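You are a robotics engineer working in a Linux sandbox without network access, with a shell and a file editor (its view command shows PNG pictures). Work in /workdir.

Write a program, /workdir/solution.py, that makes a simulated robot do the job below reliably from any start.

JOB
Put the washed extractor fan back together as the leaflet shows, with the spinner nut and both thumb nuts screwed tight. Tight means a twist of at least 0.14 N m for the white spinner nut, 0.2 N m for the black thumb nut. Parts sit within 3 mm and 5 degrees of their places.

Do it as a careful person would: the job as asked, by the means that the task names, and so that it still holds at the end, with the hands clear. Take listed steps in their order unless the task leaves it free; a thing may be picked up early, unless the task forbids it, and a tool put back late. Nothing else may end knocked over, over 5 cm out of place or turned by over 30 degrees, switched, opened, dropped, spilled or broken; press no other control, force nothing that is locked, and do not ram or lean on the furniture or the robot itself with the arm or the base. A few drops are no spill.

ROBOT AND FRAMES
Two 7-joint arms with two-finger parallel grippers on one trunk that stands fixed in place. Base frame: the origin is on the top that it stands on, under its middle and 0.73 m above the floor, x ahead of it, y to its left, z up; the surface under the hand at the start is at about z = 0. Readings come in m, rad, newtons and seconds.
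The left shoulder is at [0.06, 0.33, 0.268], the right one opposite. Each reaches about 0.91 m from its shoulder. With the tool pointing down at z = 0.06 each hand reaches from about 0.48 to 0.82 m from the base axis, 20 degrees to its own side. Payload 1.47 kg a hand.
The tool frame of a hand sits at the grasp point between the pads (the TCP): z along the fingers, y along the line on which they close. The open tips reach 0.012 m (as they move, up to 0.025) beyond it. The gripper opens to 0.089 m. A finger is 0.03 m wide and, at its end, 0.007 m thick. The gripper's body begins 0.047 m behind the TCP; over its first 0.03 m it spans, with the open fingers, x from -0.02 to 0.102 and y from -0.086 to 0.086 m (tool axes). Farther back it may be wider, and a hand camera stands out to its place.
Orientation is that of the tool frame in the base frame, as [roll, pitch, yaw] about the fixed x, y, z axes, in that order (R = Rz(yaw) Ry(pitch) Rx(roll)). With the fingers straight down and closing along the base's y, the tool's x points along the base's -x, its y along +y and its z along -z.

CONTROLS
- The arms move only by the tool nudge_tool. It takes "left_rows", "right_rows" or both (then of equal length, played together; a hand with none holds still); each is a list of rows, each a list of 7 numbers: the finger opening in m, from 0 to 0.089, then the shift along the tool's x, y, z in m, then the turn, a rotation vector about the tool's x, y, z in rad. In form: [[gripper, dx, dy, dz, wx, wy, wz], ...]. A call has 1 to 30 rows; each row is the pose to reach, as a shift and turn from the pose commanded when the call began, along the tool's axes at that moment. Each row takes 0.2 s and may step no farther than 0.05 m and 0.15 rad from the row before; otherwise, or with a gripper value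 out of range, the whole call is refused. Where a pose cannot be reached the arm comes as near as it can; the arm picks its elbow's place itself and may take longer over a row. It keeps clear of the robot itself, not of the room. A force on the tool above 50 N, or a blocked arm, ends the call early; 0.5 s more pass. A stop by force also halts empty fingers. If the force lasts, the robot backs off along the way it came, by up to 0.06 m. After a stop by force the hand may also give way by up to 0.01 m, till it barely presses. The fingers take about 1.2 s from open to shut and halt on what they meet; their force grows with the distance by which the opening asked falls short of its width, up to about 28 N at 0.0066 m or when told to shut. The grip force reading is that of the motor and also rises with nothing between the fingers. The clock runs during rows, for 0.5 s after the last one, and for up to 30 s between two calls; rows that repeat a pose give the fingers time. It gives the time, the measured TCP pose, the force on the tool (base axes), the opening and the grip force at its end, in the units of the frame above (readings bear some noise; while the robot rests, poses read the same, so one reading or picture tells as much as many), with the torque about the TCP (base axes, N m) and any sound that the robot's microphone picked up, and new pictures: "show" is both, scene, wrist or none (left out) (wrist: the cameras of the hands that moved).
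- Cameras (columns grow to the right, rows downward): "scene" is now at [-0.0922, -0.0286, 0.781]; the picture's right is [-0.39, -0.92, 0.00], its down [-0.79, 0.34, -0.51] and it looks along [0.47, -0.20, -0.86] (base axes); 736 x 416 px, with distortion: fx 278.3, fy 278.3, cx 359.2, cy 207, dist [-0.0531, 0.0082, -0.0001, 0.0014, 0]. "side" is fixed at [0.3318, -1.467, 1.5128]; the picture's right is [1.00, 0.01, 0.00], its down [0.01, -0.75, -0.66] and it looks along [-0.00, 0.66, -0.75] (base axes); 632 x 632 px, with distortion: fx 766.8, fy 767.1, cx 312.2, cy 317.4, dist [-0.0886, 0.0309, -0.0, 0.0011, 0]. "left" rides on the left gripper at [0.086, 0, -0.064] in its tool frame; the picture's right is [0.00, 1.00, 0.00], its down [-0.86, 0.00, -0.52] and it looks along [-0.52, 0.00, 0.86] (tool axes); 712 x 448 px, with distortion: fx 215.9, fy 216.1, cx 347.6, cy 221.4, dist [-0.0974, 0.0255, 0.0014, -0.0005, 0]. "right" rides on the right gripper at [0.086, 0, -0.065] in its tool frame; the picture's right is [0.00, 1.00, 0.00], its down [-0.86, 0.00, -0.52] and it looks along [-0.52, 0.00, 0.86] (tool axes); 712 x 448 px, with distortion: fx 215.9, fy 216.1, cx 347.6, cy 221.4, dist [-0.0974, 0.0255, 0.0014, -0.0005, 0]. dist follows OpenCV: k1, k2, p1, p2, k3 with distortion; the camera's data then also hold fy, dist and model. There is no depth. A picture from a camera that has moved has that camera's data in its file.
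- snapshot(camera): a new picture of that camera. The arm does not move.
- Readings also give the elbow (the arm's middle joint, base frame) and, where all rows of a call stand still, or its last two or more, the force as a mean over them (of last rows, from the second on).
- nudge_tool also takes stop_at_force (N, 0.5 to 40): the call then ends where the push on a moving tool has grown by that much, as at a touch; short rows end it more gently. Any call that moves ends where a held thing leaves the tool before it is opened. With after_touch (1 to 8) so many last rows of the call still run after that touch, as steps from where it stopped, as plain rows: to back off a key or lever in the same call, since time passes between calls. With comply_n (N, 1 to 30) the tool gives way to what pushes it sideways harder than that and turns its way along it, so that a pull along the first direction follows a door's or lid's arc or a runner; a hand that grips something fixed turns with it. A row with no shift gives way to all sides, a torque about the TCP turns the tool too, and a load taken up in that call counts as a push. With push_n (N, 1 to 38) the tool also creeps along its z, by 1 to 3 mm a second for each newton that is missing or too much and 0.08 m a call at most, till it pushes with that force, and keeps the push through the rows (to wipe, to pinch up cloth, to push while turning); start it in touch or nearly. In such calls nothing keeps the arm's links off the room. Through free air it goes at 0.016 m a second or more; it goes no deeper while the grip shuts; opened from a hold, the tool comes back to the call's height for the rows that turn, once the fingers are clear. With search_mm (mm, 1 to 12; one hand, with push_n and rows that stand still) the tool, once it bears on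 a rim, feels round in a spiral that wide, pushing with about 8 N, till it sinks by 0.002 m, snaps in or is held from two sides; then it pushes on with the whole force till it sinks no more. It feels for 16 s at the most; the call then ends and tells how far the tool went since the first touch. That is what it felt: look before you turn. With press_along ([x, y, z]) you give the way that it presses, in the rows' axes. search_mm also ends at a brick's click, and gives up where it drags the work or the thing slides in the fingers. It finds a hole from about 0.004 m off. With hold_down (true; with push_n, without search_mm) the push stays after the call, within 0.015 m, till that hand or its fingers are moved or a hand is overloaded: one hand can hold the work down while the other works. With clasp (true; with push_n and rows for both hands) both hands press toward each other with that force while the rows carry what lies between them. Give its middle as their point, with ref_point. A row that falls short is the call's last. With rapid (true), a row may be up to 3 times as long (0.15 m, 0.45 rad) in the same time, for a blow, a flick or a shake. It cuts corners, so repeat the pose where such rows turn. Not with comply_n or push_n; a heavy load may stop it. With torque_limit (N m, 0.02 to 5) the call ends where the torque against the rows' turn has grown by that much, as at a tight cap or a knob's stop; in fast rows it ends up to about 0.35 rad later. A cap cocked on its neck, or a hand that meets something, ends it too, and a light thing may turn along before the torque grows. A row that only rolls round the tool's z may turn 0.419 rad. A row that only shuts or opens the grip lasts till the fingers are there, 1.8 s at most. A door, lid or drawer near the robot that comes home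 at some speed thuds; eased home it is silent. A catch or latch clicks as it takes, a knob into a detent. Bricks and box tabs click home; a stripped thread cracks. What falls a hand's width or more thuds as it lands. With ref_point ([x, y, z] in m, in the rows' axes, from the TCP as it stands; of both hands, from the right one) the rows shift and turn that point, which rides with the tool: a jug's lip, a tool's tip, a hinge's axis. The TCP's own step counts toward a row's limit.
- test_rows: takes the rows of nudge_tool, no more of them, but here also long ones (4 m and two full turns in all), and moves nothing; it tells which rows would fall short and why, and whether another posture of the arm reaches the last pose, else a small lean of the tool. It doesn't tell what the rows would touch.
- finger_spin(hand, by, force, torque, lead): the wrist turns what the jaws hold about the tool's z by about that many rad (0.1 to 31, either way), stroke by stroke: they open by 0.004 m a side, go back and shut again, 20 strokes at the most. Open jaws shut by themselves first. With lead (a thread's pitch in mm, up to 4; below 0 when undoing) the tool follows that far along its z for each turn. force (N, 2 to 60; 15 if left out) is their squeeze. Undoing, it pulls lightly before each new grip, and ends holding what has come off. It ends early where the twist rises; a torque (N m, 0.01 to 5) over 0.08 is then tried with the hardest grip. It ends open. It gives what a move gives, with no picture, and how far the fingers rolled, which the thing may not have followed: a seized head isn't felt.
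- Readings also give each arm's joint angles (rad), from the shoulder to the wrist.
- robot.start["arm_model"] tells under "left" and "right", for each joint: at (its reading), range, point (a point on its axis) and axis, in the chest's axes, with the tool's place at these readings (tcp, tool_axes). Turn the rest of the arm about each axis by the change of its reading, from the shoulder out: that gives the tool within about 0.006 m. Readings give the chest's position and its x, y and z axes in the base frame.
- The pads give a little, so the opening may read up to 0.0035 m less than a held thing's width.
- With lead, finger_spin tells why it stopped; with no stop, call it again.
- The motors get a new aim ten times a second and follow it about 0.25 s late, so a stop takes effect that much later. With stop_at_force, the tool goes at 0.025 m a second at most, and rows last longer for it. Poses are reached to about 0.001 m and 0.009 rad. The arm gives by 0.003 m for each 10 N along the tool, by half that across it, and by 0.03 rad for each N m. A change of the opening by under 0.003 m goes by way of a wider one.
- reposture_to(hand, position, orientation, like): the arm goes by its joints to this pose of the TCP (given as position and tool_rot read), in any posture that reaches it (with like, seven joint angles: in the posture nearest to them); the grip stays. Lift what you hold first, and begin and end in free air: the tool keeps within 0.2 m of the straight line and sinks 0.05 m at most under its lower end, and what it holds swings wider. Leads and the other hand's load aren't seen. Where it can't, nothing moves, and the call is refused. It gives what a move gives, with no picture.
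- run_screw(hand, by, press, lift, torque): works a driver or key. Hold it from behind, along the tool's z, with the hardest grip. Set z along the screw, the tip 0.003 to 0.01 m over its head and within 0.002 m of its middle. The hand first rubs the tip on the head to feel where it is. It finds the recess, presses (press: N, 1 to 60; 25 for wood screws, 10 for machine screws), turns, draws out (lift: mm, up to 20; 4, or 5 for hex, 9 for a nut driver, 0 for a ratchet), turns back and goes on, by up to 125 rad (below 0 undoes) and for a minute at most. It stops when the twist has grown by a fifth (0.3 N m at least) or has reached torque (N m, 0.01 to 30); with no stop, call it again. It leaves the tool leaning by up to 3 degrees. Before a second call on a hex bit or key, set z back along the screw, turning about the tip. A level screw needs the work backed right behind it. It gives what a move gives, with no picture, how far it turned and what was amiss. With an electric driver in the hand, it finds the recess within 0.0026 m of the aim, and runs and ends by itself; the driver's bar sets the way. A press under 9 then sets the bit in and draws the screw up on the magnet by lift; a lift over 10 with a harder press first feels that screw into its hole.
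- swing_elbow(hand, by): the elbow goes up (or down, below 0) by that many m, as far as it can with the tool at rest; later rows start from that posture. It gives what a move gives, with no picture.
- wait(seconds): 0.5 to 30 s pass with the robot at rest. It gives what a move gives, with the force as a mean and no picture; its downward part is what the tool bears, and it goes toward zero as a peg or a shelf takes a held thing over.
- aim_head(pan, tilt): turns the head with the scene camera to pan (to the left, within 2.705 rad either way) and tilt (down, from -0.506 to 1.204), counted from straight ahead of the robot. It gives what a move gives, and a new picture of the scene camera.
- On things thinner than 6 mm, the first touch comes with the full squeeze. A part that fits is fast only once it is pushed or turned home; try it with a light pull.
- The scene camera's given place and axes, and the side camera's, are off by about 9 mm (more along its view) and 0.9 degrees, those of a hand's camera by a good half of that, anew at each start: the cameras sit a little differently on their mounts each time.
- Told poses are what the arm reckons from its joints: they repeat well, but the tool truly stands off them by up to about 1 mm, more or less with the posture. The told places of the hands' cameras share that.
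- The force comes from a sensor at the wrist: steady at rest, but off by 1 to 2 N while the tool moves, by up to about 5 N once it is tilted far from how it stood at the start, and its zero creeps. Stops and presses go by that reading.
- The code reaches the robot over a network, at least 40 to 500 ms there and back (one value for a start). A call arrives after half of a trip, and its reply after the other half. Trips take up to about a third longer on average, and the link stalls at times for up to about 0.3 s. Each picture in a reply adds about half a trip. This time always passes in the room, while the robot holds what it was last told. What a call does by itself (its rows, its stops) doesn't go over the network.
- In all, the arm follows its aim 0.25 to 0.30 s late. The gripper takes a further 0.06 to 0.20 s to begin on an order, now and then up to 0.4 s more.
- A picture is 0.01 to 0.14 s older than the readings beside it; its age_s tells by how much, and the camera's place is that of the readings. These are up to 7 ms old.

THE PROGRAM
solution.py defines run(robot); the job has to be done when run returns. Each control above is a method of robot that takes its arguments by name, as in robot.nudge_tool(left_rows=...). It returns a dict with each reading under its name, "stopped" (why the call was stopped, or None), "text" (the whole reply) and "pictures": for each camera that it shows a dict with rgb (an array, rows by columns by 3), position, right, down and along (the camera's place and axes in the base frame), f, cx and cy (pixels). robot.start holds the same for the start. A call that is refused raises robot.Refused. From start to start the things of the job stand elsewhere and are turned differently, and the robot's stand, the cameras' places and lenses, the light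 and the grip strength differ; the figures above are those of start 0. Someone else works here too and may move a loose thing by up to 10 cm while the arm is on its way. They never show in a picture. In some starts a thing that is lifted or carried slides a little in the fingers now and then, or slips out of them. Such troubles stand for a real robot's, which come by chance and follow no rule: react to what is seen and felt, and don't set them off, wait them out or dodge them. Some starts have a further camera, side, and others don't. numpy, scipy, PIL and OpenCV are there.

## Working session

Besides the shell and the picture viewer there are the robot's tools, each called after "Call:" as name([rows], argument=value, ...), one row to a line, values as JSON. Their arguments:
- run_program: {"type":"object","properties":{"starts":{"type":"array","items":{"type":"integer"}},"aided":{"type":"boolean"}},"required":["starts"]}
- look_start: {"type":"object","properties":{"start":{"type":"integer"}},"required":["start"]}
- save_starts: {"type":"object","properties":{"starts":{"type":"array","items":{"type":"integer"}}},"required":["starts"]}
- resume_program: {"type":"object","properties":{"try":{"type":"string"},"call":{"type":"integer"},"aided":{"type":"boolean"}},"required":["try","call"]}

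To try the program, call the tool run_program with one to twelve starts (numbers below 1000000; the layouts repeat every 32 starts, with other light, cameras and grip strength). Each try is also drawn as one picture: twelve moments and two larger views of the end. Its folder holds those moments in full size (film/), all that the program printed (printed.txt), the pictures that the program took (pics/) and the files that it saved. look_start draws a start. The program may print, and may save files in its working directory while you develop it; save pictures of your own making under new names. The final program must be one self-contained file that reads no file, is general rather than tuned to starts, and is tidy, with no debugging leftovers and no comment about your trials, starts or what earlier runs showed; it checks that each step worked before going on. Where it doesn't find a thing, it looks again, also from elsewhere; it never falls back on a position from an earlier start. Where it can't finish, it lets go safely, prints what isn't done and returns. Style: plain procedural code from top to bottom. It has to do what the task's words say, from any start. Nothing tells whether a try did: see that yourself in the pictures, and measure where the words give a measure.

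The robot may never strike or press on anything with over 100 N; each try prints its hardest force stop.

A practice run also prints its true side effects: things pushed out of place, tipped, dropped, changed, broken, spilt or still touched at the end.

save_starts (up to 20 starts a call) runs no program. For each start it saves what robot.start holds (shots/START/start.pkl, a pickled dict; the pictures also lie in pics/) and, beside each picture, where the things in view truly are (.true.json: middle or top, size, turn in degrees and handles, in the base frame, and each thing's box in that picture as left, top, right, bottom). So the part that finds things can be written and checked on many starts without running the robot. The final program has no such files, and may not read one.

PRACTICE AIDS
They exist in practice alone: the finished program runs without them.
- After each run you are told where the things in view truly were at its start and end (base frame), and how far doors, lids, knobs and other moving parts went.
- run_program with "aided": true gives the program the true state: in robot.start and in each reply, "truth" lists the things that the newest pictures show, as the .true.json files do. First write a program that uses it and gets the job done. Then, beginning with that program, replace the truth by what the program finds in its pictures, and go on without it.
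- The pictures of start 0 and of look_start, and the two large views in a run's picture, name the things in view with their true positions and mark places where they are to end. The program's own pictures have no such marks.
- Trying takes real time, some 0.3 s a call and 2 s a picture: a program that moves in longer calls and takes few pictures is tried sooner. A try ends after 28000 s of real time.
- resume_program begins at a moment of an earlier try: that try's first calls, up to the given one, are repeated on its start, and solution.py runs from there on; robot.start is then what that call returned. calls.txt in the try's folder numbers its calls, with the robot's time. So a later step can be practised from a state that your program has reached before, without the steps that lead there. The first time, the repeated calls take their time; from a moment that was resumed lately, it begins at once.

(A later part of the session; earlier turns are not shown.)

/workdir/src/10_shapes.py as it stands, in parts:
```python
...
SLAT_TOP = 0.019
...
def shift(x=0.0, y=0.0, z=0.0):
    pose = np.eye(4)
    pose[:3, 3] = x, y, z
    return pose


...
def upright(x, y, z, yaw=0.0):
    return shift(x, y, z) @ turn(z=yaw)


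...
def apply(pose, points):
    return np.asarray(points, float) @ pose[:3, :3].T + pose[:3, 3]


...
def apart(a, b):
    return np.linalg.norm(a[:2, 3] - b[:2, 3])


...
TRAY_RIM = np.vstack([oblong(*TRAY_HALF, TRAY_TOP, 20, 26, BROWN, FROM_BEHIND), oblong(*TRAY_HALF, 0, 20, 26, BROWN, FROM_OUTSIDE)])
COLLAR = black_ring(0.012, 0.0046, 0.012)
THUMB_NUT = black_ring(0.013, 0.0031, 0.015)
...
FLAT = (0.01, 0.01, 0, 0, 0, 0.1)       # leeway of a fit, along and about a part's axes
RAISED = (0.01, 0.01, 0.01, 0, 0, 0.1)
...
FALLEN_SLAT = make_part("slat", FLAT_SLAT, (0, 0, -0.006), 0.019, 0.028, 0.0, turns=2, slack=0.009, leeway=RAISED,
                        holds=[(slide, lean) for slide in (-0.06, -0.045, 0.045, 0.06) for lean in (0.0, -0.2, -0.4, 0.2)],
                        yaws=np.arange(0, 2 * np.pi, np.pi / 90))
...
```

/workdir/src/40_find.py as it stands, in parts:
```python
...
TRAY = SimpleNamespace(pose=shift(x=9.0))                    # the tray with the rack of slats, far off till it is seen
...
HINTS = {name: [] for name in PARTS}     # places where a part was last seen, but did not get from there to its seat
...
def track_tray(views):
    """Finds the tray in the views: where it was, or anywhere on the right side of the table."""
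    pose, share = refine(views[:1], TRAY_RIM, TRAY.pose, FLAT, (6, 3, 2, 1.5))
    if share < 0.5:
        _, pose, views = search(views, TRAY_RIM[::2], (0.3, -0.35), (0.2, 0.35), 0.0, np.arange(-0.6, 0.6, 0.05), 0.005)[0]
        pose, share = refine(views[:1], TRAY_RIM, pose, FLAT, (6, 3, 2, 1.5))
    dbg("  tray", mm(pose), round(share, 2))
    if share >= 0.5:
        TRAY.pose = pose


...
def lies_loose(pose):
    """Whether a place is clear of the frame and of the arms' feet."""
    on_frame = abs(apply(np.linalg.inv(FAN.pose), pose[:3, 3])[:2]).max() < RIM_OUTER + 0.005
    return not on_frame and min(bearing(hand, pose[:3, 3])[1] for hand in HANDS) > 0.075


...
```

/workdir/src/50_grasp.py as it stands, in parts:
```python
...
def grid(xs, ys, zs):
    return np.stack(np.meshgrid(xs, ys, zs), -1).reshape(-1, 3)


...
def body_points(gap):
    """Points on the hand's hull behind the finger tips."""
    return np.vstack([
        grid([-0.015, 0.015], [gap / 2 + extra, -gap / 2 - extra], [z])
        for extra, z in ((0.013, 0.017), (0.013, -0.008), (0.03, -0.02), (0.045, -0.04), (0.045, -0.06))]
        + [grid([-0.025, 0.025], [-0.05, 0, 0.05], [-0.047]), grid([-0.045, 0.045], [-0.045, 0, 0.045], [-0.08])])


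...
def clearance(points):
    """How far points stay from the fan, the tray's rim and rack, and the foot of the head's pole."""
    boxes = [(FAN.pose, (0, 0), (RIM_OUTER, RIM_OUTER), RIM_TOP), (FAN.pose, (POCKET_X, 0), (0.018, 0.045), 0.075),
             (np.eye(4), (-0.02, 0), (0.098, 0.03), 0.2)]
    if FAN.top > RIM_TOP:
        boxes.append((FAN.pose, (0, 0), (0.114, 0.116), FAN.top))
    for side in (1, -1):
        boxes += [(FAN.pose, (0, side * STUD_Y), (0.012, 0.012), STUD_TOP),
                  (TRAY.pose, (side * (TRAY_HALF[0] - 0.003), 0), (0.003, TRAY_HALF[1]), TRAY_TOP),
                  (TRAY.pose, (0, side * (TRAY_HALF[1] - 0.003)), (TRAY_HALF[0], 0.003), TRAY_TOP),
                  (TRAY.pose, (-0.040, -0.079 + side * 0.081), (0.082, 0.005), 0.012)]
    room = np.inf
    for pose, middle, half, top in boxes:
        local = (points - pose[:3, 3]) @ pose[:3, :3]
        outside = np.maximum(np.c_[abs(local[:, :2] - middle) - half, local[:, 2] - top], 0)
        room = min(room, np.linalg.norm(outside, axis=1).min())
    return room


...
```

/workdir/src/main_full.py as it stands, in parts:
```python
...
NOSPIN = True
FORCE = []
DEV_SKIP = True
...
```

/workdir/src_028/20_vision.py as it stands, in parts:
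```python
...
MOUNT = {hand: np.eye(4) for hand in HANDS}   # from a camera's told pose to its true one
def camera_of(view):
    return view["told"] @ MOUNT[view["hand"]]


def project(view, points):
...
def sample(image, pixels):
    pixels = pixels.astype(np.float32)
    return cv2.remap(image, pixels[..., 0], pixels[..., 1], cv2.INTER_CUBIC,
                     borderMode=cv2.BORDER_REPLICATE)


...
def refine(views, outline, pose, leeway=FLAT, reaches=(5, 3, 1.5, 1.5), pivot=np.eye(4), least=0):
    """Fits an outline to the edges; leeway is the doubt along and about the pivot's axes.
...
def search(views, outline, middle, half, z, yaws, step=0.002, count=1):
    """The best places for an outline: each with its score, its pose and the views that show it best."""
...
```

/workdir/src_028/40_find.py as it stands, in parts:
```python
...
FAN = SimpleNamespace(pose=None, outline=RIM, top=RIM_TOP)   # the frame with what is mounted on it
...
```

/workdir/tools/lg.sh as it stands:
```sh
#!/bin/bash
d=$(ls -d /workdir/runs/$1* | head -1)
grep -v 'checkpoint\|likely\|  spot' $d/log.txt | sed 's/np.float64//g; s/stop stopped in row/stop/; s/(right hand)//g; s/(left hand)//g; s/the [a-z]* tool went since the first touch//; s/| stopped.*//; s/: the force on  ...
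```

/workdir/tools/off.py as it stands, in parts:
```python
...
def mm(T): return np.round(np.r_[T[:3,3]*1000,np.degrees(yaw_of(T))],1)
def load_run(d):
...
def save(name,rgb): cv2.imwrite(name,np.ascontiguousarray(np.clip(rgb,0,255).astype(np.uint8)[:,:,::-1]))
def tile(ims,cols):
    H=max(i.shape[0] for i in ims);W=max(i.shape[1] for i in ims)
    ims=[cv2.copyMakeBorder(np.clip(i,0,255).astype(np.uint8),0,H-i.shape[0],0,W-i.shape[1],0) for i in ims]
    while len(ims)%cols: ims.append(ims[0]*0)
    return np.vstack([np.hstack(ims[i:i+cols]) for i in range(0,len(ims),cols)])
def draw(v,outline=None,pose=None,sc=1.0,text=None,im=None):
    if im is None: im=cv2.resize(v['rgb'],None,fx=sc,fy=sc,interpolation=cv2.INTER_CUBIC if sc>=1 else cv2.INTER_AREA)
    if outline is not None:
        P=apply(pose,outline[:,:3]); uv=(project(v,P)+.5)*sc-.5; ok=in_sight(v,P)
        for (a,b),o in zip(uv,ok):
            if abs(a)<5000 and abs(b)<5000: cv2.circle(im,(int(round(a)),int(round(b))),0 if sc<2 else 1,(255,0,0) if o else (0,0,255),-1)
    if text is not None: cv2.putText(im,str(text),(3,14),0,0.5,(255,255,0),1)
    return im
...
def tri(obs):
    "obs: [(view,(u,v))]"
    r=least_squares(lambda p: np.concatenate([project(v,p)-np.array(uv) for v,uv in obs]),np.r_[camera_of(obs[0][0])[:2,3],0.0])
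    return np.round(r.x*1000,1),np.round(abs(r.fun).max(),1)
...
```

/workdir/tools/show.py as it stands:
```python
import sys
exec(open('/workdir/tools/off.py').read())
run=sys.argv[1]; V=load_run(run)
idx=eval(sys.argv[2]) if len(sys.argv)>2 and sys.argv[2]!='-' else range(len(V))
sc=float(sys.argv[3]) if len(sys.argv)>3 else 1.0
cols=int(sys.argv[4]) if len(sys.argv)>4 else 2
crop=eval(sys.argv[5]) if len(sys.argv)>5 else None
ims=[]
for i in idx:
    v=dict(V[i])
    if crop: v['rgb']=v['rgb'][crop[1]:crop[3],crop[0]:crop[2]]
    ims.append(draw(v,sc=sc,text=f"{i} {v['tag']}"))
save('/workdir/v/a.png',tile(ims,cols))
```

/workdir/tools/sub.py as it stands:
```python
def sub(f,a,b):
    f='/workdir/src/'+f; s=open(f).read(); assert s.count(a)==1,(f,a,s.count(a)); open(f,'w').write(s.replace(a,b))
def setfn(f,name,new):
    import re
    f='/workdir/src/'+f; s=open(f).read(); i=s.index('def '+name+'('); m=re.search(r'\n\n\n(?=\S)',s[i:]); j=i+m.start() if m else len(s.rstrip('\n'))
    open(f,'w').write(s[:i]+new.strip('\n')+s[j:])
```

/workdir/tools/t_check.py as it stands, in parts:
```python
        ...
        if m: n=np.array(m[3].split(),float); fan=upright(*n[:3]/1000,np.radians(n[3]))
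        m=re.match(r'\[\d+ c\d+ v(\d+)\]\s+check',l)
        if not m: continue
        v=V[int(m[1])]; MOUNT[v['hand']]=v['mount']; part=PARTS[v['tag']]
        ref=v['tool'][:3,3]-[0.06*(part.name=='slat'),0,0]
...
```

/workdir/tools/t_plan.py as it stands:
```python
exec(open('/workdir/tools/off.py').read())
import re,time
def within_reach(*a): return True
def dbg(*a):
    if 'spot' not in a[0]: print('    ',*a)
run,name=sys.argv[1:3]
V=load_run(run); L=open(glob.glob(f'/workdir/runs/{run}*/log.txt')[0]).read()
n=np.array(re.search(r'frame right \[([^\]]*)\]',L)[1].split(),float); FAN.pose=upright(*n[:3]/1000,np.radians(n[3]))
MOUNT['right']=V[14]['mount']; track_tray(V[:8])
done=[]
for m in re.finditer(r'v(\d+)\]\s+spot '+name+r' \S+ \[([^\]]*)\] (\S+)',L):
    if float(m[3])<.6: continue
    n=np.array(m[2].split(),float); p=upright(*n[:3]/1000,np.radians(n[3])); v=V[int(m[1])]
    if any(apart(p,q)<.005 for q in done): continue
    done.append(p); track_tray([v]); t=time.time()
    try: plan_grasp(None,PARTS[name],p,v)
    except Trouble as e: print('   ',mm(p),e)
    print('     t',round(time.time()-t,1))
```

```bash
cd /workdir && sed -i "s/    v=V\[int(m\[1\])\]; MOUNT/    v=V[int(m[1])]\n        if v['tag'] not in PARTS: continue\n        MOUNT/" tools/t_check.py && python3 tools/t_check.py 028_start{3,19,32,33,37,38,39,40,46,55,58,63} 027_start12 | sed 's/np.float64//g'; python3 tools/show.py 028_start63 "[13,14,17,7]" 1 2
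```

```text
028_start33 40 oil trap [((18.5), (0.59)), ((16.0), (0.54)), ((7.1), (0.56))]
028_start38 38 oil trap [((15.7), (0.56)), ((6.8), (0.65)), ((6.2), (0.35))]
propeller 0.0/-7.0 0.0/-7.0 -0.0/-0.0 -0.0/-0.0 0.0/-11.9 0.0/-11.9 -1.0/-1.0 -1.0/-1.0 -0.4/-0.4 -0.4/-0.4 -0.9/-0.9 -0.9/-0.9 -1.4/-1.4 -1.4/-1.4 -2.5/-2.6 -2.5/-2.6 -0.4/-0.4 -0.4/-0.4 0.0/-7.0 0.0/-7.0 -1.3/-1.3 -1.3/-1.3 0.0/-12.0 0.0/-12.0 -1.2/-1.2 -1.2/-1.2
spinner nut 0.0/-7.0 0.0/-7.0 0.0/-7.0 0.0/-7.0 -0.1/-0.1 -0.1/-0.1 0.4/0.4 0.4/0.4 0.1/0.1 0.1/0.1 0.2/0.2 0.2/0.2 0.1/0.1 0.1/0.1 -0.0/-0.0 -0.0/-0.0 1.0/1.0 1.0/1.0 -0.5/-11.9 -0.5/-11.9 0.2/0.2 0.2/0.2 0.4/0.4 0.4/0.4 -0.2/-0.2 -0.2/-0.2 0.6/0.6 0.6/0.6
oil trap 0.0/-7.0 0.0/-7.0 -5.9/-6.2 -2.1/-1.0 -2.1/-1.0 1.9/2.9 -1.0/-1.4 -1.0/-1.4 -8.3/-4.2 -1.0/-1.0 -1.0/-1.0 7.1/-7.0 -0.4/-1.3 -0.4/-1.3 0.3/1.0 -0.5/-1.8 -0.5/-1.8 6.8/6.8 0.2/-0.4 0.2/-0.4 -0.9/-0.9 -0.0/-0.4 -0.0/-0.4 2.4/-5.5 -1.2/-3.1 -1.2/-3.1 -4.3/-7.2 1.3/-1.7 1.3/-1.7 -4.3/1.9 -2.3/-1.0 -2.3/-1.0 0.3/0.3 0.1/-1.7 0.1/-1.7 -1.0/-1.0 0.1/-1.3 0.1/-1.3 -3.1/-3.1
panel 0.0/-7.0 0.0/-7.0 0.2/0.2 0.2/0.2 0.6/0.6 0.6/0.6 0.0/0.0 0.0/0.0 0.2/0.2 0.2/0.2 0.4/0.4 0.4/0.4 0.1/0.1 0.1/0.1 -0.0/-0.0 -0.0/-0.0 0.7/0.7 0.7/0.7 0.2/0.2 0.2/0.2 0.4/0.4 0.4/0.4 0.2/0.2 0.2/0.2 0.3/0.3 0.3/0.3
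slat 0.0/-7.0 0.0/-7.0 0.0/-7.0 0.0/-7.0 0.0/-7.0 0.0/-7.0 0.0/-7.0 0.0/-7.0 0.0/-7.0 0.0/-7.0 0.0/-7.0 0.0/-7.0 0.0/-7.0 0.0/-7.0 0.0/-7.0 -1.1/-1.1 -1.1/-1.1 0.0/-7.0 0.0/-7.0 0.0/-7.0 0.0/-7.0 0.0/-7.0 0.0/-7.0 0.0/-7.0 0.6/0.6 0.6/0.6 0.2/-0.1 0.2/-0.1 -1.0/-1.1 -1.0/-1.1 -2.1/-2.1 -2.1/-2.1 0.0/-7.0 0.0/-7.0 0.0/-7.0 0.0/-7.0 -0.1/-0.2 -0.1/-0.2 -0.3/-0.4 -0.3/-0.4 -0.1/-0.1 -0.1/-0.1 0.5/0.5 0.5/0.5 -1.1/-1.2 -1.1/-1.2 0.0/0.0 0.0/0.0 -0.3/-0.3 -0.3/-0.3 -0.3/-0.3 0.0/-0.5 0.0/-0.5 -1.5/-1.5 -1.5/-1.5 -1.0/-1.1 -1.0/-1.1 -2.2/-2.2 -2.2/-2.2 -2.4/-2.4 -2.4/-2.4 -0.8/-0.8 -0.8/-0.8 0.0/-7.0 0.0/-7.0 0.1/0.1 0.1/0.1 -0.9/-0.9 -0.9/-0.9 -0.4/-0.4 -0.4/-0.4 -1.1/-1.2 -1.1/-1.2 0.1/0.1 0.1/0.1 -1.2/-1.2 -1.2/-1.2 -0.3/-0.3 -0.3/-0.3 -0.3/-0.3 1.1/1.0 1.1/1.0 -0.5/-0.5 -0.5/-0.5 0.2/0.2 0.2/0.2 -0.1/-0.1 -0.1/-0.1 -0.9/-1.7 -0.9/-1.7 0.4/0.4 0.4/0.4 -0.6/-0.7 -0.6/-0.7 -0.6/-0.7 1.6/1.6 1.6/1.6 -0.3/-0.3 -0.3/-0.3 -1.6/-1.6 -1.6/-1.6 -0.2/-1.8 -0.2/-1.8 -1.2/-1.2 -1.2/-1.2 0.6/0.6 0.6/0.6 0.6/0.6 0.6/0.6 0.6/0.6 0.2/0.1 0.2/0.1 -0.1/-0.1 -0.1/-0.1 0.3/0.2 0.3/0.2 -0.8/-0.9 -0.8/-0.9 0.0/0.0 0.0/0.0 0.9/0.9 0.9/0.9 0.3/0.3 0.3/0.3 0.3/0.3 1.1/1.1 1.1/1.1 -0.8/-0.8 -0.8/-0.8 0.1/0.1 0.1/0.1 -0.3/-0.3 -0.3/-0.3 0.1/0.1 0.1/0.1 0.1/0.4 0.1/0.4 -0.2/-0.2 -0.2/-0.2 -0.2/-0.2 -0.1/-0.1 -0.1/-0.1 0.5/0.5 0.5/0.5 -1.2/-1.2 -1.2/-1.2 -1.0/-1.0 -1.0/-1.0 1.0/1.0 1.0/1.0 -0.8/-0.8 -0.8/-0.8 -0.7/-0.8 -0.7/-0.8 -0.7/-0.8 -1.8/-1.8 -1.8/-1.8 0.7/0.7 0.7/0.7 0.6/0.7 0.6/0.7 -0.9/-1.0 -0.9/-1.0 -0.5/-0.5 -0.5/-0.5 0.0/-7.0 0.0/-7.0 0.0/-7.0 -1.3/-1.3 -1.3/-1.3 0.1/-1.6 0.1/-1.6 -1.1/-1.1 -1.1/-1.1 -0.5/-1.0 -0.5/-1.0 -1.2/-1.2 -1.2/-1.2 -1.5/-1.5 -1.5/-1.5 -1.4/-1.4 -1.4/-1.4 -1.4/-1.4
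clamp bar 0.0/-7.0 0.0/-7.0 0.0/-7.0 0.0/-7.0 0.0/-7.0 1.7/-0.7 1.7/-0.7 0.9/-1.6 0.9/-1.6 0.9/-1.6 -1.1/-1.1 -1.1/-1.1 2.0/-1.3 2.0/-1.3 2.0/-1.3 -0.1/-1.7 -0.1/-1.7 0.6/-1.5 0.6/-1.5 0.6/-1.5 -1.2/-1.2 -1.2/-1.2 0.2/0.2 0.2/0.2 0.2/0.2 -0.8/-0.8 -0.8/-0.8 -0.3/-1.8 -0.3/-1.8 -0.3/-1.8 -1.0/-1.0 -1.0/-1.0 -1.0/-1.0 -1.0/-1.0 -1.0/-1.0 -1.0/-1.0 -1.0/-1.0 1.4/-2.0 1.4/-2.0 1.4/-2.0 -0.2/-0.2 -0.2/-0.2 -1.6/-1.6 -1.6/-1.6 -1.6/-1.6 -0.6/-0.6 -0.6/-0.6 1.4/-1.8 1.4/-1.8 1.4/-1.8 -0.3/-0.3 -0.3/-0.3 -0.7/-0.7 -0.7/-0.7 -0.7/-0.7 1.9/-1.2 1.9/-1.2 -1.0/-1.0 -1.0/-1.0 -1.0/-1.0 -0.3/-0.3 -0.3/-0.3 -0.7/-0.8 -0.7/-0.8 -0.7/-0.8
thumb nut 0.0/-7.0 0.0/-7.0 0.0/-7.0 0.0/-7.0 4.8/4.8 4.8/4.8 5.7/5.7 5.7/5.7 5.5/5.5 5.5/5.5 0.0/-7.0 0.0/-7.0 4.8/4.8 4.8/4.8 6.2/6.2 6.2/6.2 5.1/5.1 5.1/5.1 5.6/5.6 5.6/5.6 0.0/-7.0 0.0/-7.0 5.3/5.3 5.3/5.3 3.7/3.7 3.7/3.7 4.0/4.0 4.0/4.0 0.0/-7.0 0.0/-7.0 5.2/5.2 5.2/5.2 4.0/4.1 4.0/4.1 0.0/-7.0 0.0/-7.0 0.0/-7.0 6.7/6.7 6.7/6.7 5.1/-7.0 5.1/-7.0 5.1/5.1 5.1/5.1 4.5/4.5 4.5/4.5 0.0/-7.0 0.0/-7.0 -1.7/-1.7 -1.7/-1.7 -2.4/-2.5 -2.4/-2.5
collar -1.2/-1.2 -1.2/-1.2 0.0/-7.0 0.4/0.4 0.4/0.4 0.3/0.3 0.3/0.3 -0.1/-0.1 -0.1/-0.1 1.4/1.3 1.4/1.3 0.0/-7.0 0.0/-7.0 0.8/0.7 0.8/0.7 -0.0/-0.0 -0.0/-0.0 -0.2/-0.2 -0.2/-0.2 0.0/-7.0 -1.5/-1.5 -1.5/-1.5
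```

View /workdir/v/a.png

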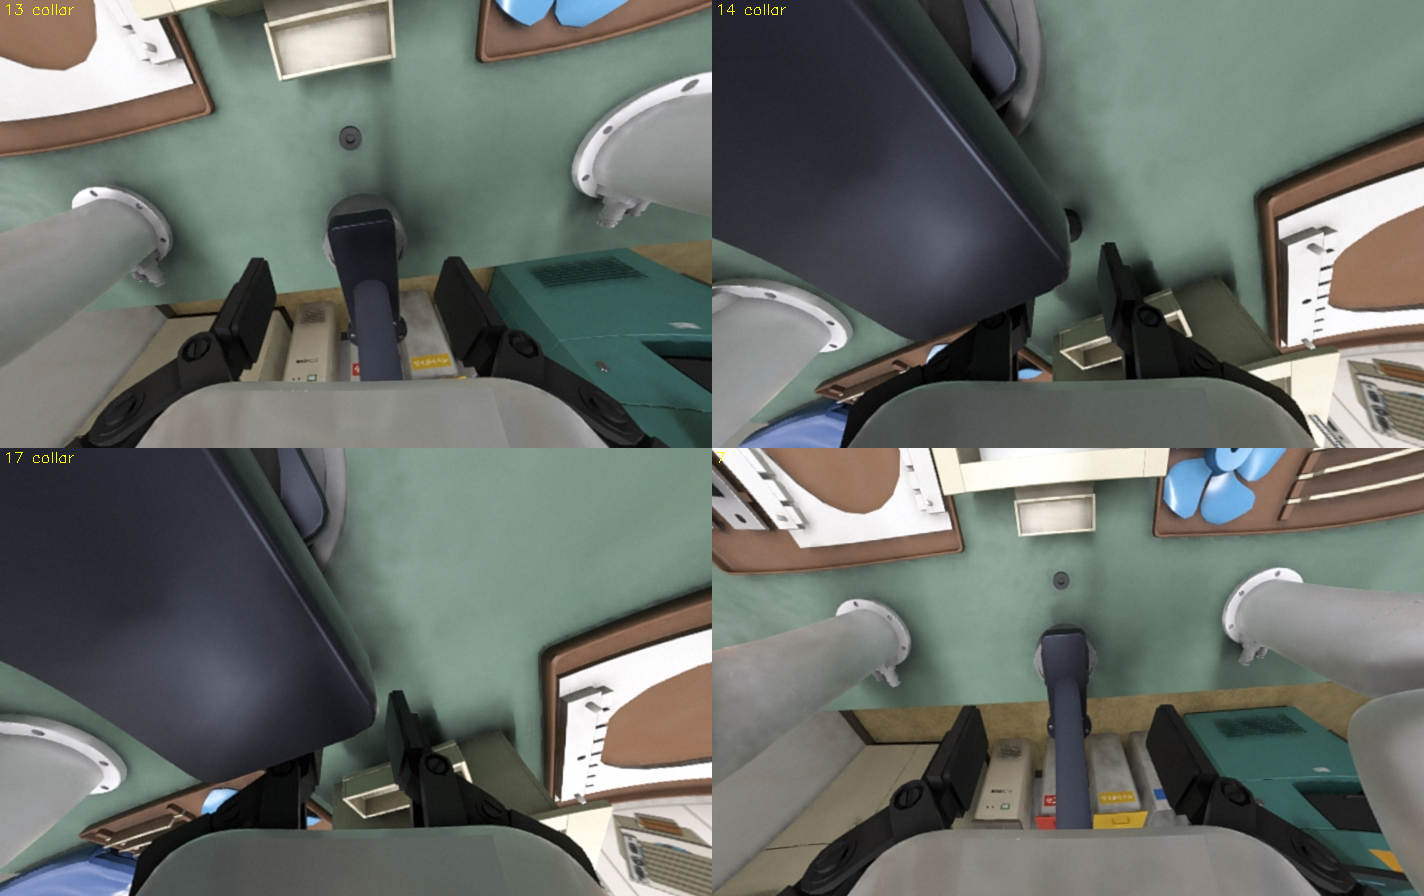

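```bash
cd /workdir && sed -i "s/s+check',l)/s+check \\\\[',l)/" tools/t_check.py && python3 - <<'E'
exec(open('tools/off.py').read())
V=load_run('028_start63')
print(tri([(V[13],(331,228)),(V[7],(331,189)),(V[14],(354,256))]))
print(tri([(V[13],(393,222)),(V[7],(373,188)),(V[14],(198,337))]))
print(tri([(V[13],(331,228)),(V[14],(354,256))]), tri([(V[13],(329,217)),(V[14],(366,266))]))
for i in (13,14,17): print(mm(V[i]['tool']), camera_of(V[i])[:3,3].round(3))
ims=[cv2.resize(V[i]['rgb'][y:y+150,x:x+150],None,fx=4,fy=4,interpolation=cv2.INTER_CUBIC).astype(np.float32)*1.6 for i,x,y in ((13,290,180),(6,330,220))]
im=cv2.imread('start0/pics/000_scene.png')[:,:,::-1]
ims.append(cv2.resize(im[266:416,260:410],None,fx=4,fy=4,interpolation=cv2.INTER_CUBIC))
save('v/a.png',tile(ims,3))
E
```

```text
(array([ 69.7,  23.3, 102.1]), np.float64(1.3))
(array([ 69.4, -26.3, 106.8]), np.float64(0.7))
(array([ 69.8,  23.2, 102. ]), np.float64(1.3)) (array([77.3, 22.5, 98. ]), np.float64(0.0))
[ 75.4   4.7 175.1  -9.6] [ 0.16  -0.005  0.245]
[117.9  -1.2  67.8 148.2] [0.043 0.038 0.138]
[117.6  -1.8  67.7 151.6] [0.04  0.033 0.138]
```

View /workdir/v/a.png

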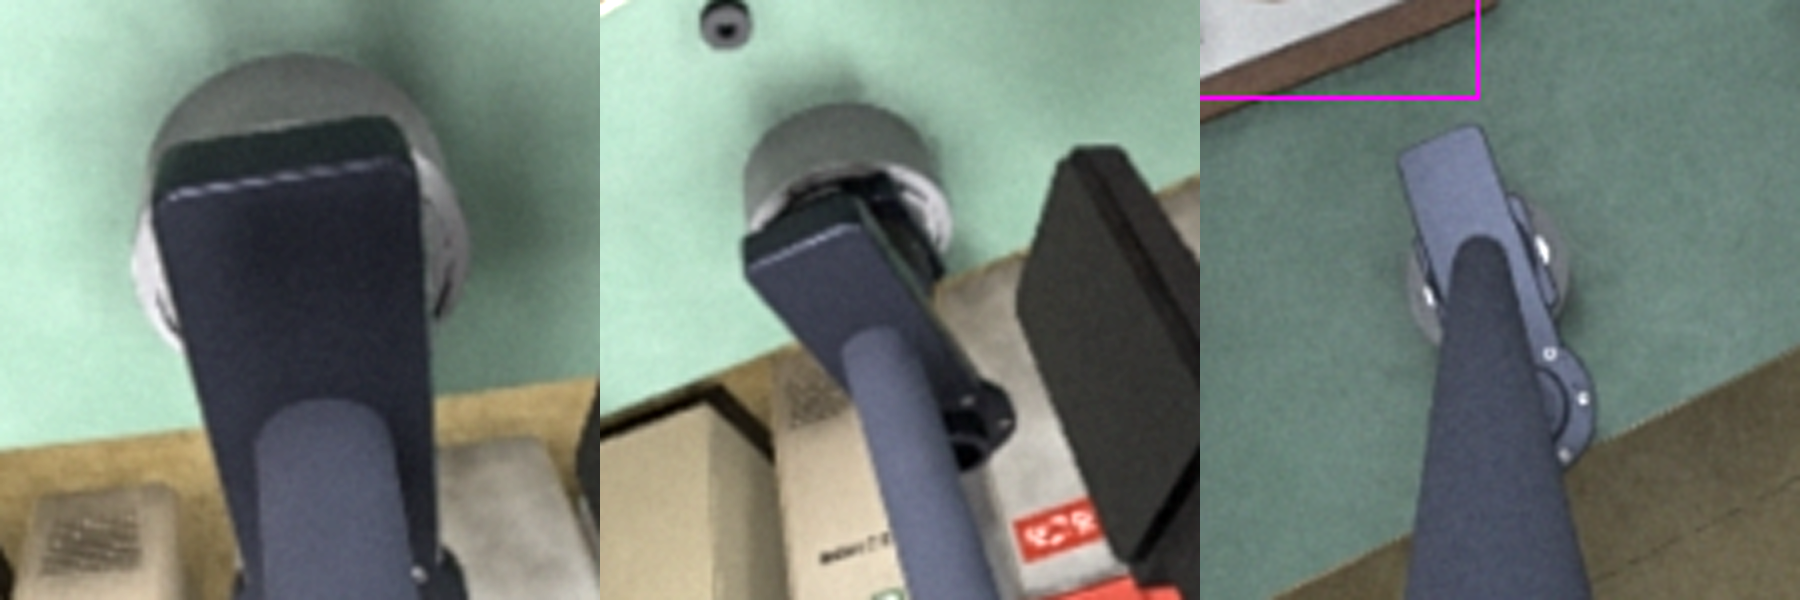

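```bash
cd /workdir && python3 - <<'E'
exec(open('tools/sub.py').read())
f='50_grasp.py'
sub(f,"(np.eye(4), (-0.02, 0), (0.098, 0.03), 0.2)]","(np.eye(4), (-0.02, 0), (0.097, 0.027), 0.105), (np.eye(4), (-0.03, 0), (0.055, 0.025), 0.5)]")
sub(f,"""        + [grid([-0.025, 0.025], [-0.05, 0, 0.05], [-0.047]), grid([-0.045, 0.045], [-0.045, 0, 0.045], [-0.08])])""",
"""        + [grid([-0.022, 0.022], np.linspace(-0.05, 0.05, 5), [-0.047, -0.075]), grid([-0.04, 0.04], [-0.03, 0, 0.03], [-0.08])])""")
E
python3 tools/t_plan.py 028_start63 collar
cat > tools/t_slat.py <<'E'
exec(open('/workdir/tools/off.py').read())
import re,time
def dbg(*a): pass
T=[];F=[]
for run in sys.argv[1:]:
    V=load_run(run); L=open(glob.glob(f'/workdir/runs/{run}*/log.txt')[0]).read()
    n=np.array(re.search(r'frame right \[([^\]]*)\]',L)[1].split(),float); FAN.pose=upright(*n[:3]/1000,np.radians(n[3]))
    MOUNT['right']=V[14]['mount']; TRAY.pose=shift(x=9); track_tray(V[:8]); last=None
    for m in re.finditer(r'v(\d+)\]\s+spot slat (\S+) \[([^\]]*)\] (\S+)',L):
        n=np.array(m[3].split(),float); p=upright(*n[:3]/1000,np.radians(n[3])); v=V[int(m[1])]
        if last!=m[1]: track_tray([v]); last=m[1]
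        if float(m[4])<.5: continue
        l=mm(np.linalg.inv(TRAY.pose)@p); ok=abs(l[1]+79)<5 and abs(abs(l[3])-90)<3 and abs(l[0]+40)<72
        (T if ok else F).append((float(m[2]),float(m[4]),*l))
T=np.array(T);F=np.array(F)
print(len(T),len(F)); print('true pct',np.percentile(T,[0,1,5,50,95,100],axis=0).round(2)); print('slot',np.percentile((T[:,2]+40+11)%22-11,[0,5,50,95,100]))
off=F[(abs(abs(F[:,5])-90)>3)|(abs(F[:,2]+40)>72)]
print('false off rack',len(off)); print(off[np.argsort(-off[:,1])][:12]); on=F[~((abs(abs(F[:,5])-90)>3)|(abs(F[:,2]+40)>72))]; print(on[np.argsort(-on[:,1])][:5])
E
python3 tools/t_slat.py 028_start{3,19,32,33,37,38,39,40,46,55,58,63}
```

```text
       tray [ 306.5 -309.9    0.     0.3] 0.96
       tray [ 308.  -123.2    0.     0.3] 0.33
       choice 0.5 [118.2  -1.9   2.   -1.6] [ -8.    0.  -27.5   0.    0.    0. ] 0 of 3
     t 1.0
496 784
true pct [[   0.34    0.5  -109.1   -83.9    -5.6    87.5 ]
 [   0.37    0.5  -107.81  -83.41   -1.9    87.5 ]
 [   0.51    0.92 -106.7   -82.6    -0.7    89.8 ]
 [   0.74    1.    -40.3   -79.7     2.4    90.  ]
 [   0.76    1.     26.62  -79.1     5.43   90.1 ]
 [   0.76    1.     27.9   -75.8    13.     90.2 ]]
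slot [-11.     -1.825   0.1     1.4    10.9  ]
false off rack 314
[[  0.75   1.    53.3  170.8    2.1   90.  ]
 [  0.73   1.    75.2  170.9    3.2   90.  ]
 [  0.74   1.    53.   170.7    3.    89.9 ]
 [  0.74   1.    75.3  170.5    2.5   89.9 ]
 [  0.73   1.    52.   170.8    2.3   89.9 ]
 [  0.71   1.    74.   170.8    2.8   89.8 ]
 [  0.75   1.    51.2  170.9    3.    89.8 ]
 [  0.74   1.    73.3  170.6    2.3   89.8 ]
 [  0.63   1.    51.1  159.1    3.8   89.8 ]
 [  0.72   1.    72.8  170.5    3.1   89.7 ]
 [  0.72   1.    72.3  170.5    2.9   89.6 ]
 [  0.32   1.   -54.3  189.2  -43.2    0.2 ]]
[[  0.75   1.     9.   170.8    2.    90.  ]
 [  0.75   1.   -13.1  170.9    2.9   90.  ]
 [  0.75   1.   -35.4  170.5    2.1   90.  ]
 [  0.75   1.    31.1  170.9    2.7   90.  ]
 [  0.74   1.   -57.3  170.8    2.6   90.1 ]]
```

```bash
cd /workdir && cat > tools/t_tray.py <<'E'
exec(open('/workdir/tools/off.py').read())
import re,time
out=[]
def dbg(*a): out.append(a[1:])
for run in sys.argv[1:]:
    V=load_run(run); L=open(glob.glob(f'/workdir/runs/{run}*/log.txt')[0]).read()
    n=np.array(re.search(r'frame right \[([^\]]*)\]',L)[1].split(),float); FAN.pose=upright(*n[:3]/1000,np.radians(n[3]))
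    MOUNT['right']=V[14]['mount']; TRAY.pose=shift(x=9); out.clear(); track_tray(V[:8]); first=TRAY.pose
    print(run,n[:2],out[0],end=' ')
    idx=sorted({int(m) for m in re.findall(r'v(\d+)\]\s+spot',L)})
    for i in idx:
        if V[i]['hand']!='right': continue
        before=TRAY.pose; track_tray([V[i]])
        if apart(before,TRAY.pose)>.004 or out[-1][1]<.5: print('\n    ',i,V[i]['tag'],out[-1],end='')
    print()
E
python3 tools/t_tray.py 028_start{3,19,32,33,37,38,39,40,46,55,58,63} | sed 's/np.float64//g; s/array//g; s/  */ /g' | cut -c1-150 | head -70
```

```text
028_start3 [378. 49.4] (([ 307.9, -511.2, 0. , -0.1]), (0.88)) 
 15 collar (([ 315.3, -227.8, 0. , -0.1]), (0.28))
 19 propeller (([ 308.6, -503.7, 0. , -0.2]), (0.56))
 23 spinner nut (([ 309. , -508.3, 0. , -0.1]), (0.88))
 27 spinner nut (([ 308.5, -510.1, 0. , -0. ]), (0.3))
 51 slat (([ 305. , -518.2, 0. , -0.1]), (0.24))
 55 slat (([ 310.2, -519. , 0. , -0.2]), (0.3))
 59 slat (([172.8, -90. , 0. , -0.1]), (0.24))
 63 slat (([ 295.2, -517.7, 0. , -0.4]), (0.35))
 67 slat (([ 295. , -518.2, 0. , -0.2]), (0.33))
 71 slat (([ 359.5, -178.4, 0. , -3.6]), (0.07))
 75 slat (([ 294.7, -518.1, 0. , -0.2]), (0.33))
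028_start19 [329.3 100.9] (([ 309. , -211.2, 0. , 0.1]), (0.98)) 
028_start32 [ 323.2 -200.7] (([ 308. , -510.2, 0. , -0.3]), (0.9)) 
 25 collar (([ 270. , -526.5, 0. , -2.8]), (0.85))
 51 collar (([ 273.8, -527.4, 0. , -3. ]), (0.84))
 52 collar (([306.8, 7.2, 0. , -0.2]), (0.38))
028_start33 [378. 49.4] (([ 357.9, -261.6, 0. , -0.1]), (0.95)) 
 15 collar (([366.1, -42.2, 0. , -3.9]), (0.11))
 23 spinner nut (([361.6, -52.9, 0. , -2.4]), (0.15))
028_start37 [ 329.9 -200.5] (([ 309.3, -511.9, 0. , -0.3]), (0.95)) 
 19 propeller (([ 308.8, -510.3, 0. , -0.2]), (0.98))
 53 slat (([ 311.9, -228.2, 0. , -0.5]), (0.22))
028_start38 [ 328.8 -201.2] (([ 306.9, -511.7, 0. , 0.1]), (0.87)) 
 93 thumb nut (([306.3, -94.8, 0. , 1.8]), (0.24))
028_start39 [ 377.9 -199.3] (([ 358.1, -511.1, 0. , -0.1]), (0.93)) 
 95 thumb nut (([ 358.5, -511.9, 0. , -0.6]), (0.66))
 99 thumb nut (([ 352. , -509.1, 0. , -0.6]), (0.87))
028_start40 [381.7 49.7] (([ 361.8, -261.5, 0. , -0.2]), (0.86)) 
 26 spinner nut (([359.6, -90.4, 0. , -0.3]), (0.26))
028_start46 [ 328.5 -200.9] (([ 307.3, -512.2, 0. , -0.5]), (0.91)) 
 26 spinner nut (([ 310.4, -513. , 0. , -0.5]), (0.58))
028_start55 [380.4 50.5] (([ 359.8, -260.4, 0. , -0. ]), (0.94)) 
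 31 spinner nut (([361.1, -52.1, 0. , 0.2]), (0.24))
028_start58 [ 328.8 -200.8] (([ 306.7, -512. , 0. , 0.3]), (0.93)) 
 13 collar (([307. , -57.3, 0. , 0.3]), (0.35))
 15 collar (([306.8, 9.3, 0. , 0.3]), (0.43))
028_start63 [328.6 -0.7] (([ 306.5, -309.9, 0. , 0.3]), (0.96)) 
 13 collar (([ 308. , -123.2, 0. , 0.3]), (0.33))
 16 collar (([ 316.8, -131.3, 0. , -3.4]), (0.09))
 19 collar (([ 316. , -130.6, 0. , -3.3]), (0.11))
 22 collar (([ 308. , -123.5, 0. , 0.3]), (0.33))
 25 collar (([ 316.9, -130.6, 0. , -3.6]), (0.07))
 28 collar (([ 312.5, -129. , 0. , -2.9]), (0.09))
 31 collar (([ 316.6, -130.4, 0. , -3.6]), (0.09))
 130 thumb nut (([ 306.8, -121.9, 0. , 0.3]), (0.3))
```

```bash
cd /workdir && sed -i "s#glob.glob(f'/workdir/runs/{run}\*/log.txt')\[0\]#f'/workdir/runs/{run}/log.txt'#" tools/t_*.py && python3 tools/t_slat.py 028_start{3,19,32,33,37,38,39,40,46,55,58,63} | tail -19; grep -n "then" runs/028_start37/log.txt | head -3 | cut -c1-300; grep -l "slat slipped" runs/*/log.txt runs/*/printed.txt 2>/dev/null
```

```text
slot [-11.   -1.7   0.1   1.4  10.9]
false off rack 297
[[   0.32    1.    -54.3   189.2   -43.2     0.2 ]
 [   0.54    1.     57.9  -177.8    -5.     -0.1 ]
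 [   0.57    1.     52.3  -175.9     3.1    -0.1 ]
 [   0.56    1.     52.3  -176.      2.8    -0.1 ]
 [   0.61    0.98   51.6  -174.8     4.4     0.  ]
 [   0.53    0.98  -39.7  -189.9   -64.8     0.1 ]
 [   0.6     0.98   43.3   170.6     4.4     0.2 ]
 [   0.53    0.98   40.9   170.8     7.7     0.1 ]
 [   0.59    0.98  -14.1   171.5     3.3    -0.1 ]
 [   0.6     0.98   10.6   175.6    -2.6     0.  ]
 [   0.6     0.98   33.1   176.     -3.3     0.  ]
 [   0.56    0.98   44.3   181.2   -12.5    -0.  ]]
[[   0.55    1.   -107.9   -96.4    -0.5    89.9 ]
 [   0.63    1.      4.    -91.4     3.8    89.9 ]
 [   0.56    0.98 -108.8   -98.6    -2.9    89.9 ]
 [   0.56    0.98 -108.3   -96.1    -1.6    89.9 ]
 [   0.66    0.98  -40.5   -87.9    17.1    89.9 ]]
121:[486 c170 v47]   then [([202, -590], [4, 23], 0.0, 0), ([224, -590], [4, 23], 0.0, 0), ([246, -590], [4, 23], 0.0, 0), ([268, -590], [4, 23], 0.0, 0), ([290, -590], [4, 23], 0.0, 0), ([312, -590], [4, 23], 0.0, 0), ([334, -590], [4, 23], 0.0, 0)]
138:[511 c183 v51]   then [([202, -590], [4, 23], 0.0, 0), ([224, -590], [4, 23], 0.0, 0), ([395, -199], [148, 167], 0.0, 0), ([268, -590], [4, 23], 0.0, 0), ([290, -590], [4, 23], 0.0, 0), ([312, -590], [4, 23], 0.0, 0), ([334, -590], [4, 23], 0.0, 0)]
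142:[522 c191 v52]   then [([202, -590], [4, 23], 0.0, 0), ([224, -590], [4, 23], 0.0, 0), ([444, -200], [0, 4], -10.0, 90), ([268, -590], [4, 23], 0.0, 0), ([290, -590], [4, 23], 0.0, 0), ([312, -590], [4, 23], 0.0, 0), ([334, -590], [4, 23], 0.0, 0)]
runs/028_start46/log.txt
runs/028_start46/printed.txt
```

```bash
cd /workdir && python3 - <<'E'
s=open('tools/t_slat.py').read()
s=s.replace("(T if ok else F).append((float(m[2]),float(m[4]),*l))","c=np.median(sample(v['image'],project(v,apply(p,grid(np.linspace(-.06,.06,13),[0],[SLAT_TOP])))[None])[0],0); (T if ok else F).append((float(m[2]),float(m[4]),*l,c[0]/c[1],c[2]/c[1],c[1],c[1]/np.median(v['image'][...,1])))")
s=s[:s.index("T=np.array(T)")]+'''T=np.array(T);F=np.array(F);T=T[T[:,1]>.7]
print('true pct',np.percentile(T,[0,1,5,50,95,100],axis=0).round(2))
off=F[((abs(abs(F[:,5])-90)>3)|(abs(F[:,2]+40)>72))&(F[:,1]>.65)&(abs(F[:,4]-4)<15)]
print(len(off),np.percentile(off,[0,1,5,50,95,100],axis=0).round(2)); print(off[off[:,6]<1.13].round(2)[:20])
'''
open('tools/t_slat2.py','w').write(s)
E
python3 tools/t_slat2.py 028_start{3,19,32,33,37,38,39,40,46,55,58,63}; tools/lg.sh 028_start46 150 | grep -A3 "slat slipped" | head; tools/lg.sh 028_start37 130 | awk '/slat/' | tail -22
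```

```text
true pct [[   0.4     0.83 -109.1   -83.9    -5.6    89.7     0.94    0.83  159.88    1.49]
 [   0.52    0.93 -107.8   -83.08   -1.89   89.8     0.94    0.84  178.58    1.52]
 [   0.61    0.96 -106.7   -80.59   -0.7    89.9     0.95    0.85  189.14    1.56]
 [   0.74    1.    -39.8   -79.7     2.4    90.      1.05    0.9   216.04    1.71]
 [   0.76    1.     26.7   -79.11    4.18   90.1     1.1     0.95  249.04    1.91]
 [   0.76    1.     27.9   -75.8    33.8    90.2     1.13    0.97  254.96    1.98]]
72 [[   0.38    0.67  -63.4  -178.1   -10.9    -0.4     1.11    0.79   70.05    0.63]
 [   0.39    0.71  -63.12 -177.89  -10.62   -0.33    1.15    0.79   70.72    0.67]
 [   0.42    0.77  -57.74 -176.86   -9.74   -0.1     1.2     0.8    74.22    0.72]
 [   0.52    0.93    2.25  173.85   -0.7     0.1     1.24    0.85  103.73    0.79]
 [   0.6     0.98   66.5   180.04    7.88    0.2     1.35    0.87  111.36    0.92]
 [   0.61    1.     79.1   180.8     9.3   179.9     1.36    0.89  113.63    0.93]]
[[   0.52    0.88   -5.2  -176.5    -1.5     0.      1.11    0.89   89.47    0.74]]
[488 c185 v49] TROUBLE the slat slipped out of the fingers [288.7 -589.9 71.4 -90.4] F[-0.2 0.3 0.] gap 0.0
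[488 c187 v50] then [([201,-590],[4,23],0.0,0),([223,-590],[4,23],0.0,0),([245,-590],[4,23],0.0,0),([267,-590],[4,23],0.0,0),([289,-589],[4,23],0.0,0)
[488 c187 v50] INSTALL slat 1
[498 c190 v51] choice 0.01 [288.6 -590.1 2.3 -90.8] [0. 0. -27.5 0. 0. 0.] of 2
--
the slat slipped out of the fingers; trying again
the slat has slid in the fingers; trying again
the slat has slid in the fingers; trying again
the fingers did not close on the thumb nut; trying again
[760 c304 v79] TROUBLE the slat is no longer where it was [351.2 -686.1 70.3 179.4] F[-1.1 -1. -0.6] gap 9.6
[762 c306 v80] INSTALL slat 1
[779 c313 v83] TROUBLE the slat is no longer where it was [349.9 -685.8 74. 179.5] F[-0.6 -1.4 -0.6] gap 9.6
[781 c315 v84] INSTALL slat 2
[797 c322 v87] TROUBLE the slat is no longer where it was [364.7 -686.3 65.6 179.9] F[-0.9 -0.8 -0.6] gap 9.2
[799 c324 v88] INSTALL slat 3
[814 c331 v91] TROUBLE the slat is no longer where it was [362.2 -686.7 68. 179.6] F[-0.5 -1. -0.3] gap 10.0
[816 c333 v92] INSTALL slat 4
[831 c340 v95] TROUBLE the slat is no longer where it was [362.1 -686.2 68.1 179.5] F[-0.7 -1.1 -0.2] gap 10.0
[833 c342 v96] INSTALL slat 5
[848 c349 v99] TROUBLE the slat is no longer where it was [367. -688.9 59.6 179.7] F[-0.6 -0.8 -0.9] gap 10.4
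[850 c351 v100] INSTALL slat 6
[866 c358 v103] TROUBLE the slat is no longer where it was [362.7 -687. 68.2 179.4] F[-0.8 -0.9 -0.2] gap 9.2
a finger came down on something beside the slat; trying again
the slat has slid in the fingers; trying again
the slat is no longer where it was; trying again
the slat is no longer where it was; trying again
the slat is no longer where it was; trying again
the slat is no longer where it was; trying again
the slat is no longer where it was; trying again
the slat is no longer where it was; trying again
the slat is no longer where it was; trying again
```

```bash
cd /workdir && python3 - <<'E'
exec(open('tools/sub.py').read())
f='40_find.py'
sub(f,'''    pose, share = refine(views[:1], TRAY_RIM, TRAY.pose, FLAT, (6, 3, 2, 1.5))
    if share < 0.5:''','''    pose, share = refine(views[:1], TRAY_RIM, TRAY.pose, FLAT, (6, 3, 2, 1.5))
    if share < 0.6:''')
sub(f,"    if share >= 0.5:\n        TRAY","    if share >= 0.6:\n        TRAY")
setfn(f,'spot','''
def shows_bright(view, part, pose):
    """Whether the middle line of a long part is clearly brighter than the picture as a whole."""
    middle = apply(pose, [(x, 0, part.size[2]) for x in np.linspace(-0.06, 0.06, 13)])
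    return np.median(sample(view["image"], project(view, middle)[None])[..., 1]) > 1.2 * np.median(view["image"][..., 1])


def spot(view, part, hint):
    """The pose of such a part near the hint, or None."""
    finds = []
    for score, pose, _ in search([view], part.rough, hint[:2, 3], 0.12, part.floor, part.yaws, count=8):
        if score < 0.3 or not lies_loose(pose):
            continue
        black = part.name in ("collar", "thumb nut")
        pose, share = refine([view], part.outline, pose, FLAT if black else RAISED)
        least = 0.55
        if black:
            least = max(least, refine([view], THUMB_NUT if part.name == "collar" else COLLAR, pose)[1])
        elif part.name == "slat":
            least = 0.7 if shows_bright(view, part, pose) else 1.0
            score -= 0.4 * any(abs((np.linalg.inv(place) @ pose)[1, 3]) < 0.008 for place in HINTS["slat"])
        dbg("  spot", part.name, round(score, 2), mm(pose), round(share, 2), round(least, 2), "fallen" * (part is FALLEN_SLAT))
        if share > least and abs(pose[2, 3] - part.floor) < (0.012 if part.name == "slat" else 0.025):
            finds.append((score + share - apart(pose, hint), pose))
    return max(finds, key=lambda find: find[0])[1] if finds else None
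''')
E
cat > /tmp/t.py <<'E'
exec(open('/workdir/tools/off.py').read())
V=load_run('028_start37'); FAN.pose=upright(.3299,-.2005,0)
for i in (50,51,52,53,57):
    print(i,mm(V[i]['tool'])); MOUNT['right']=V[i]['mount']; print(spot(V[i],FALLEN_SLAT,upright(.45,-.2,0)) is not None)
save('/workdir/v/a.png',tile([draw(V[i],text=i) for i in (52,53)],2))
E
python3 /tmp/t.py; sed -i 's/^FORCE = \[\]/FORCE = [("drop", "slat", (0.17, 0.0), 0.025, 0.8), "retake slat"]/' src/main_full.py; tools/full.sh 028_start33 13
```

```text
50 [ 395.8 -199.4  143.9  -90.3]
  spot slat 0.46 [ 459.7 -242.4    2.    89.6] 0.46 0.7 fallen
  spot slat 0.43 [ 459.7 -256.5    1.6   89.7] 0.42 0.7 fallen
  spot slat 0.43 [ 460.6 -106.     2.2   89.6] 0.44 0.7 fallen
  spot slat 0.42 [ 460.3 -148.     2.1   89.6] 0.42 0.7 fallen
  spot slat 0.42 [ 459.8 -226.     1.9   89.6] 0.42 0.7 fallen
  spot slat 0.41 [ 460.5 -122.     2.2   89.6] 0.42 0.7 fallen
  spot slat 0.41 [ 460.2 -164.     2.1   89.5] 0.42 0.7 fallen
  spot slat 0.41 [ 460.1 -180.     2.1   89.5] 0.42 0.7 fallen
False
51 [ 395.3 -198.8  175.4  -90.2]
  spot slat 0.48 [ 454.  -239.4    1.9   89.7] 0.46 0.7 fallen
  spot slat 0.45 [ 442.2 -247.1   43.1   89.6] 0.44 0.7 fallen
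  spot slat 0.42 [ 454.1 -222.     2.    89.6] 0.42 0.7 fallen
  spot slat 0.42 [ 454.3 -186.     2.1   89.6] 0.42 0.7 fallen
  spot slat 0.41 [ 454.3 -202.     2.1   89.6] 0.42 0.7 fallen
  spot slat 0.41 [455.2 -84.    1.8  89.6] 0.53 0.7 fallen
  spot slat 0.41 [ 454.7 -132.     2.2   89.5] 0.42 0.7 fallen
  spot slat 0.4 [ 343.8 -317.5   14.7   -0.3] 0.5 0.7 fallen
False
52 [ 396.1 -200.7  176.1  -90.2]
  spot slat 0.6 [ 357.2 -316.2   17.4   -0.3] 0.46 0.7 fallen
  spot slat 0.6 [ 372.  -317.1   11.5   -0.3] 0.42 0.7 fallen
  spot slat 0.59 [ 344.4 -317.4    8.9   -0.3] 0.48 0.7 fallen
  spot slat 0.53 [ 383.8 -316.2   18.4   -0.3] 0.38 0.7 fallen
  spot slat 0.46 [ 412.  -317.5    1.9 -179. ] 0.19 0.7 fallen
  spot slat 0.44 [ 444.7 -248.2   33.    89.6] 0.44 0.7 fallen
  spot slat 0.43 [ 453.5 -238.3    2.2   89.6] 0.46 0.7 fallen
  spot slat 0.4 [ 454.  -186.     1.9   89.5] 0.4 0.7 fallen
False
53 [ 381.8 -162.2  174.8  -68.7]
  spot slat 0.37 [443.5 -98.    1.9  89.4] 0.43 0.7 fallen
  spot slat 0.35 [539.7 -86.2  15.3  30.8] 0.48 0.7 fallen
  spot slat 0.35 [ 443.4 -114.     1.9   89.4] 0.4 0.7 fallen
  spot slat 0.35 [ 443.1 -162.     1.9   89.6] 0.42 0.7 fallen
False
57 [ 454.5 -200.1  156.1  -90.3]
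  spot slat 0.53 [ 445.2 -200.8   -0.2 -100.1] 0.73 1.0 fallen
  spot slat 0.42 [ 447.6 -186.9   -0.1   79.9] 0.77 1.0 fallen
  spot slat 0.41 [331.7 -71.5  -9.   89.4] 0.52 1.0 fallen
  spot slat 0.41 [ 341.6 -320.9    2.    -0.6] 0.35 0.7 fallen
  spot slat 0.4 [ 455.4 -141.9   -3.3   79.9] 0.67 1.0 fallen
False
[642 c271 v70] checkpoint 13
```

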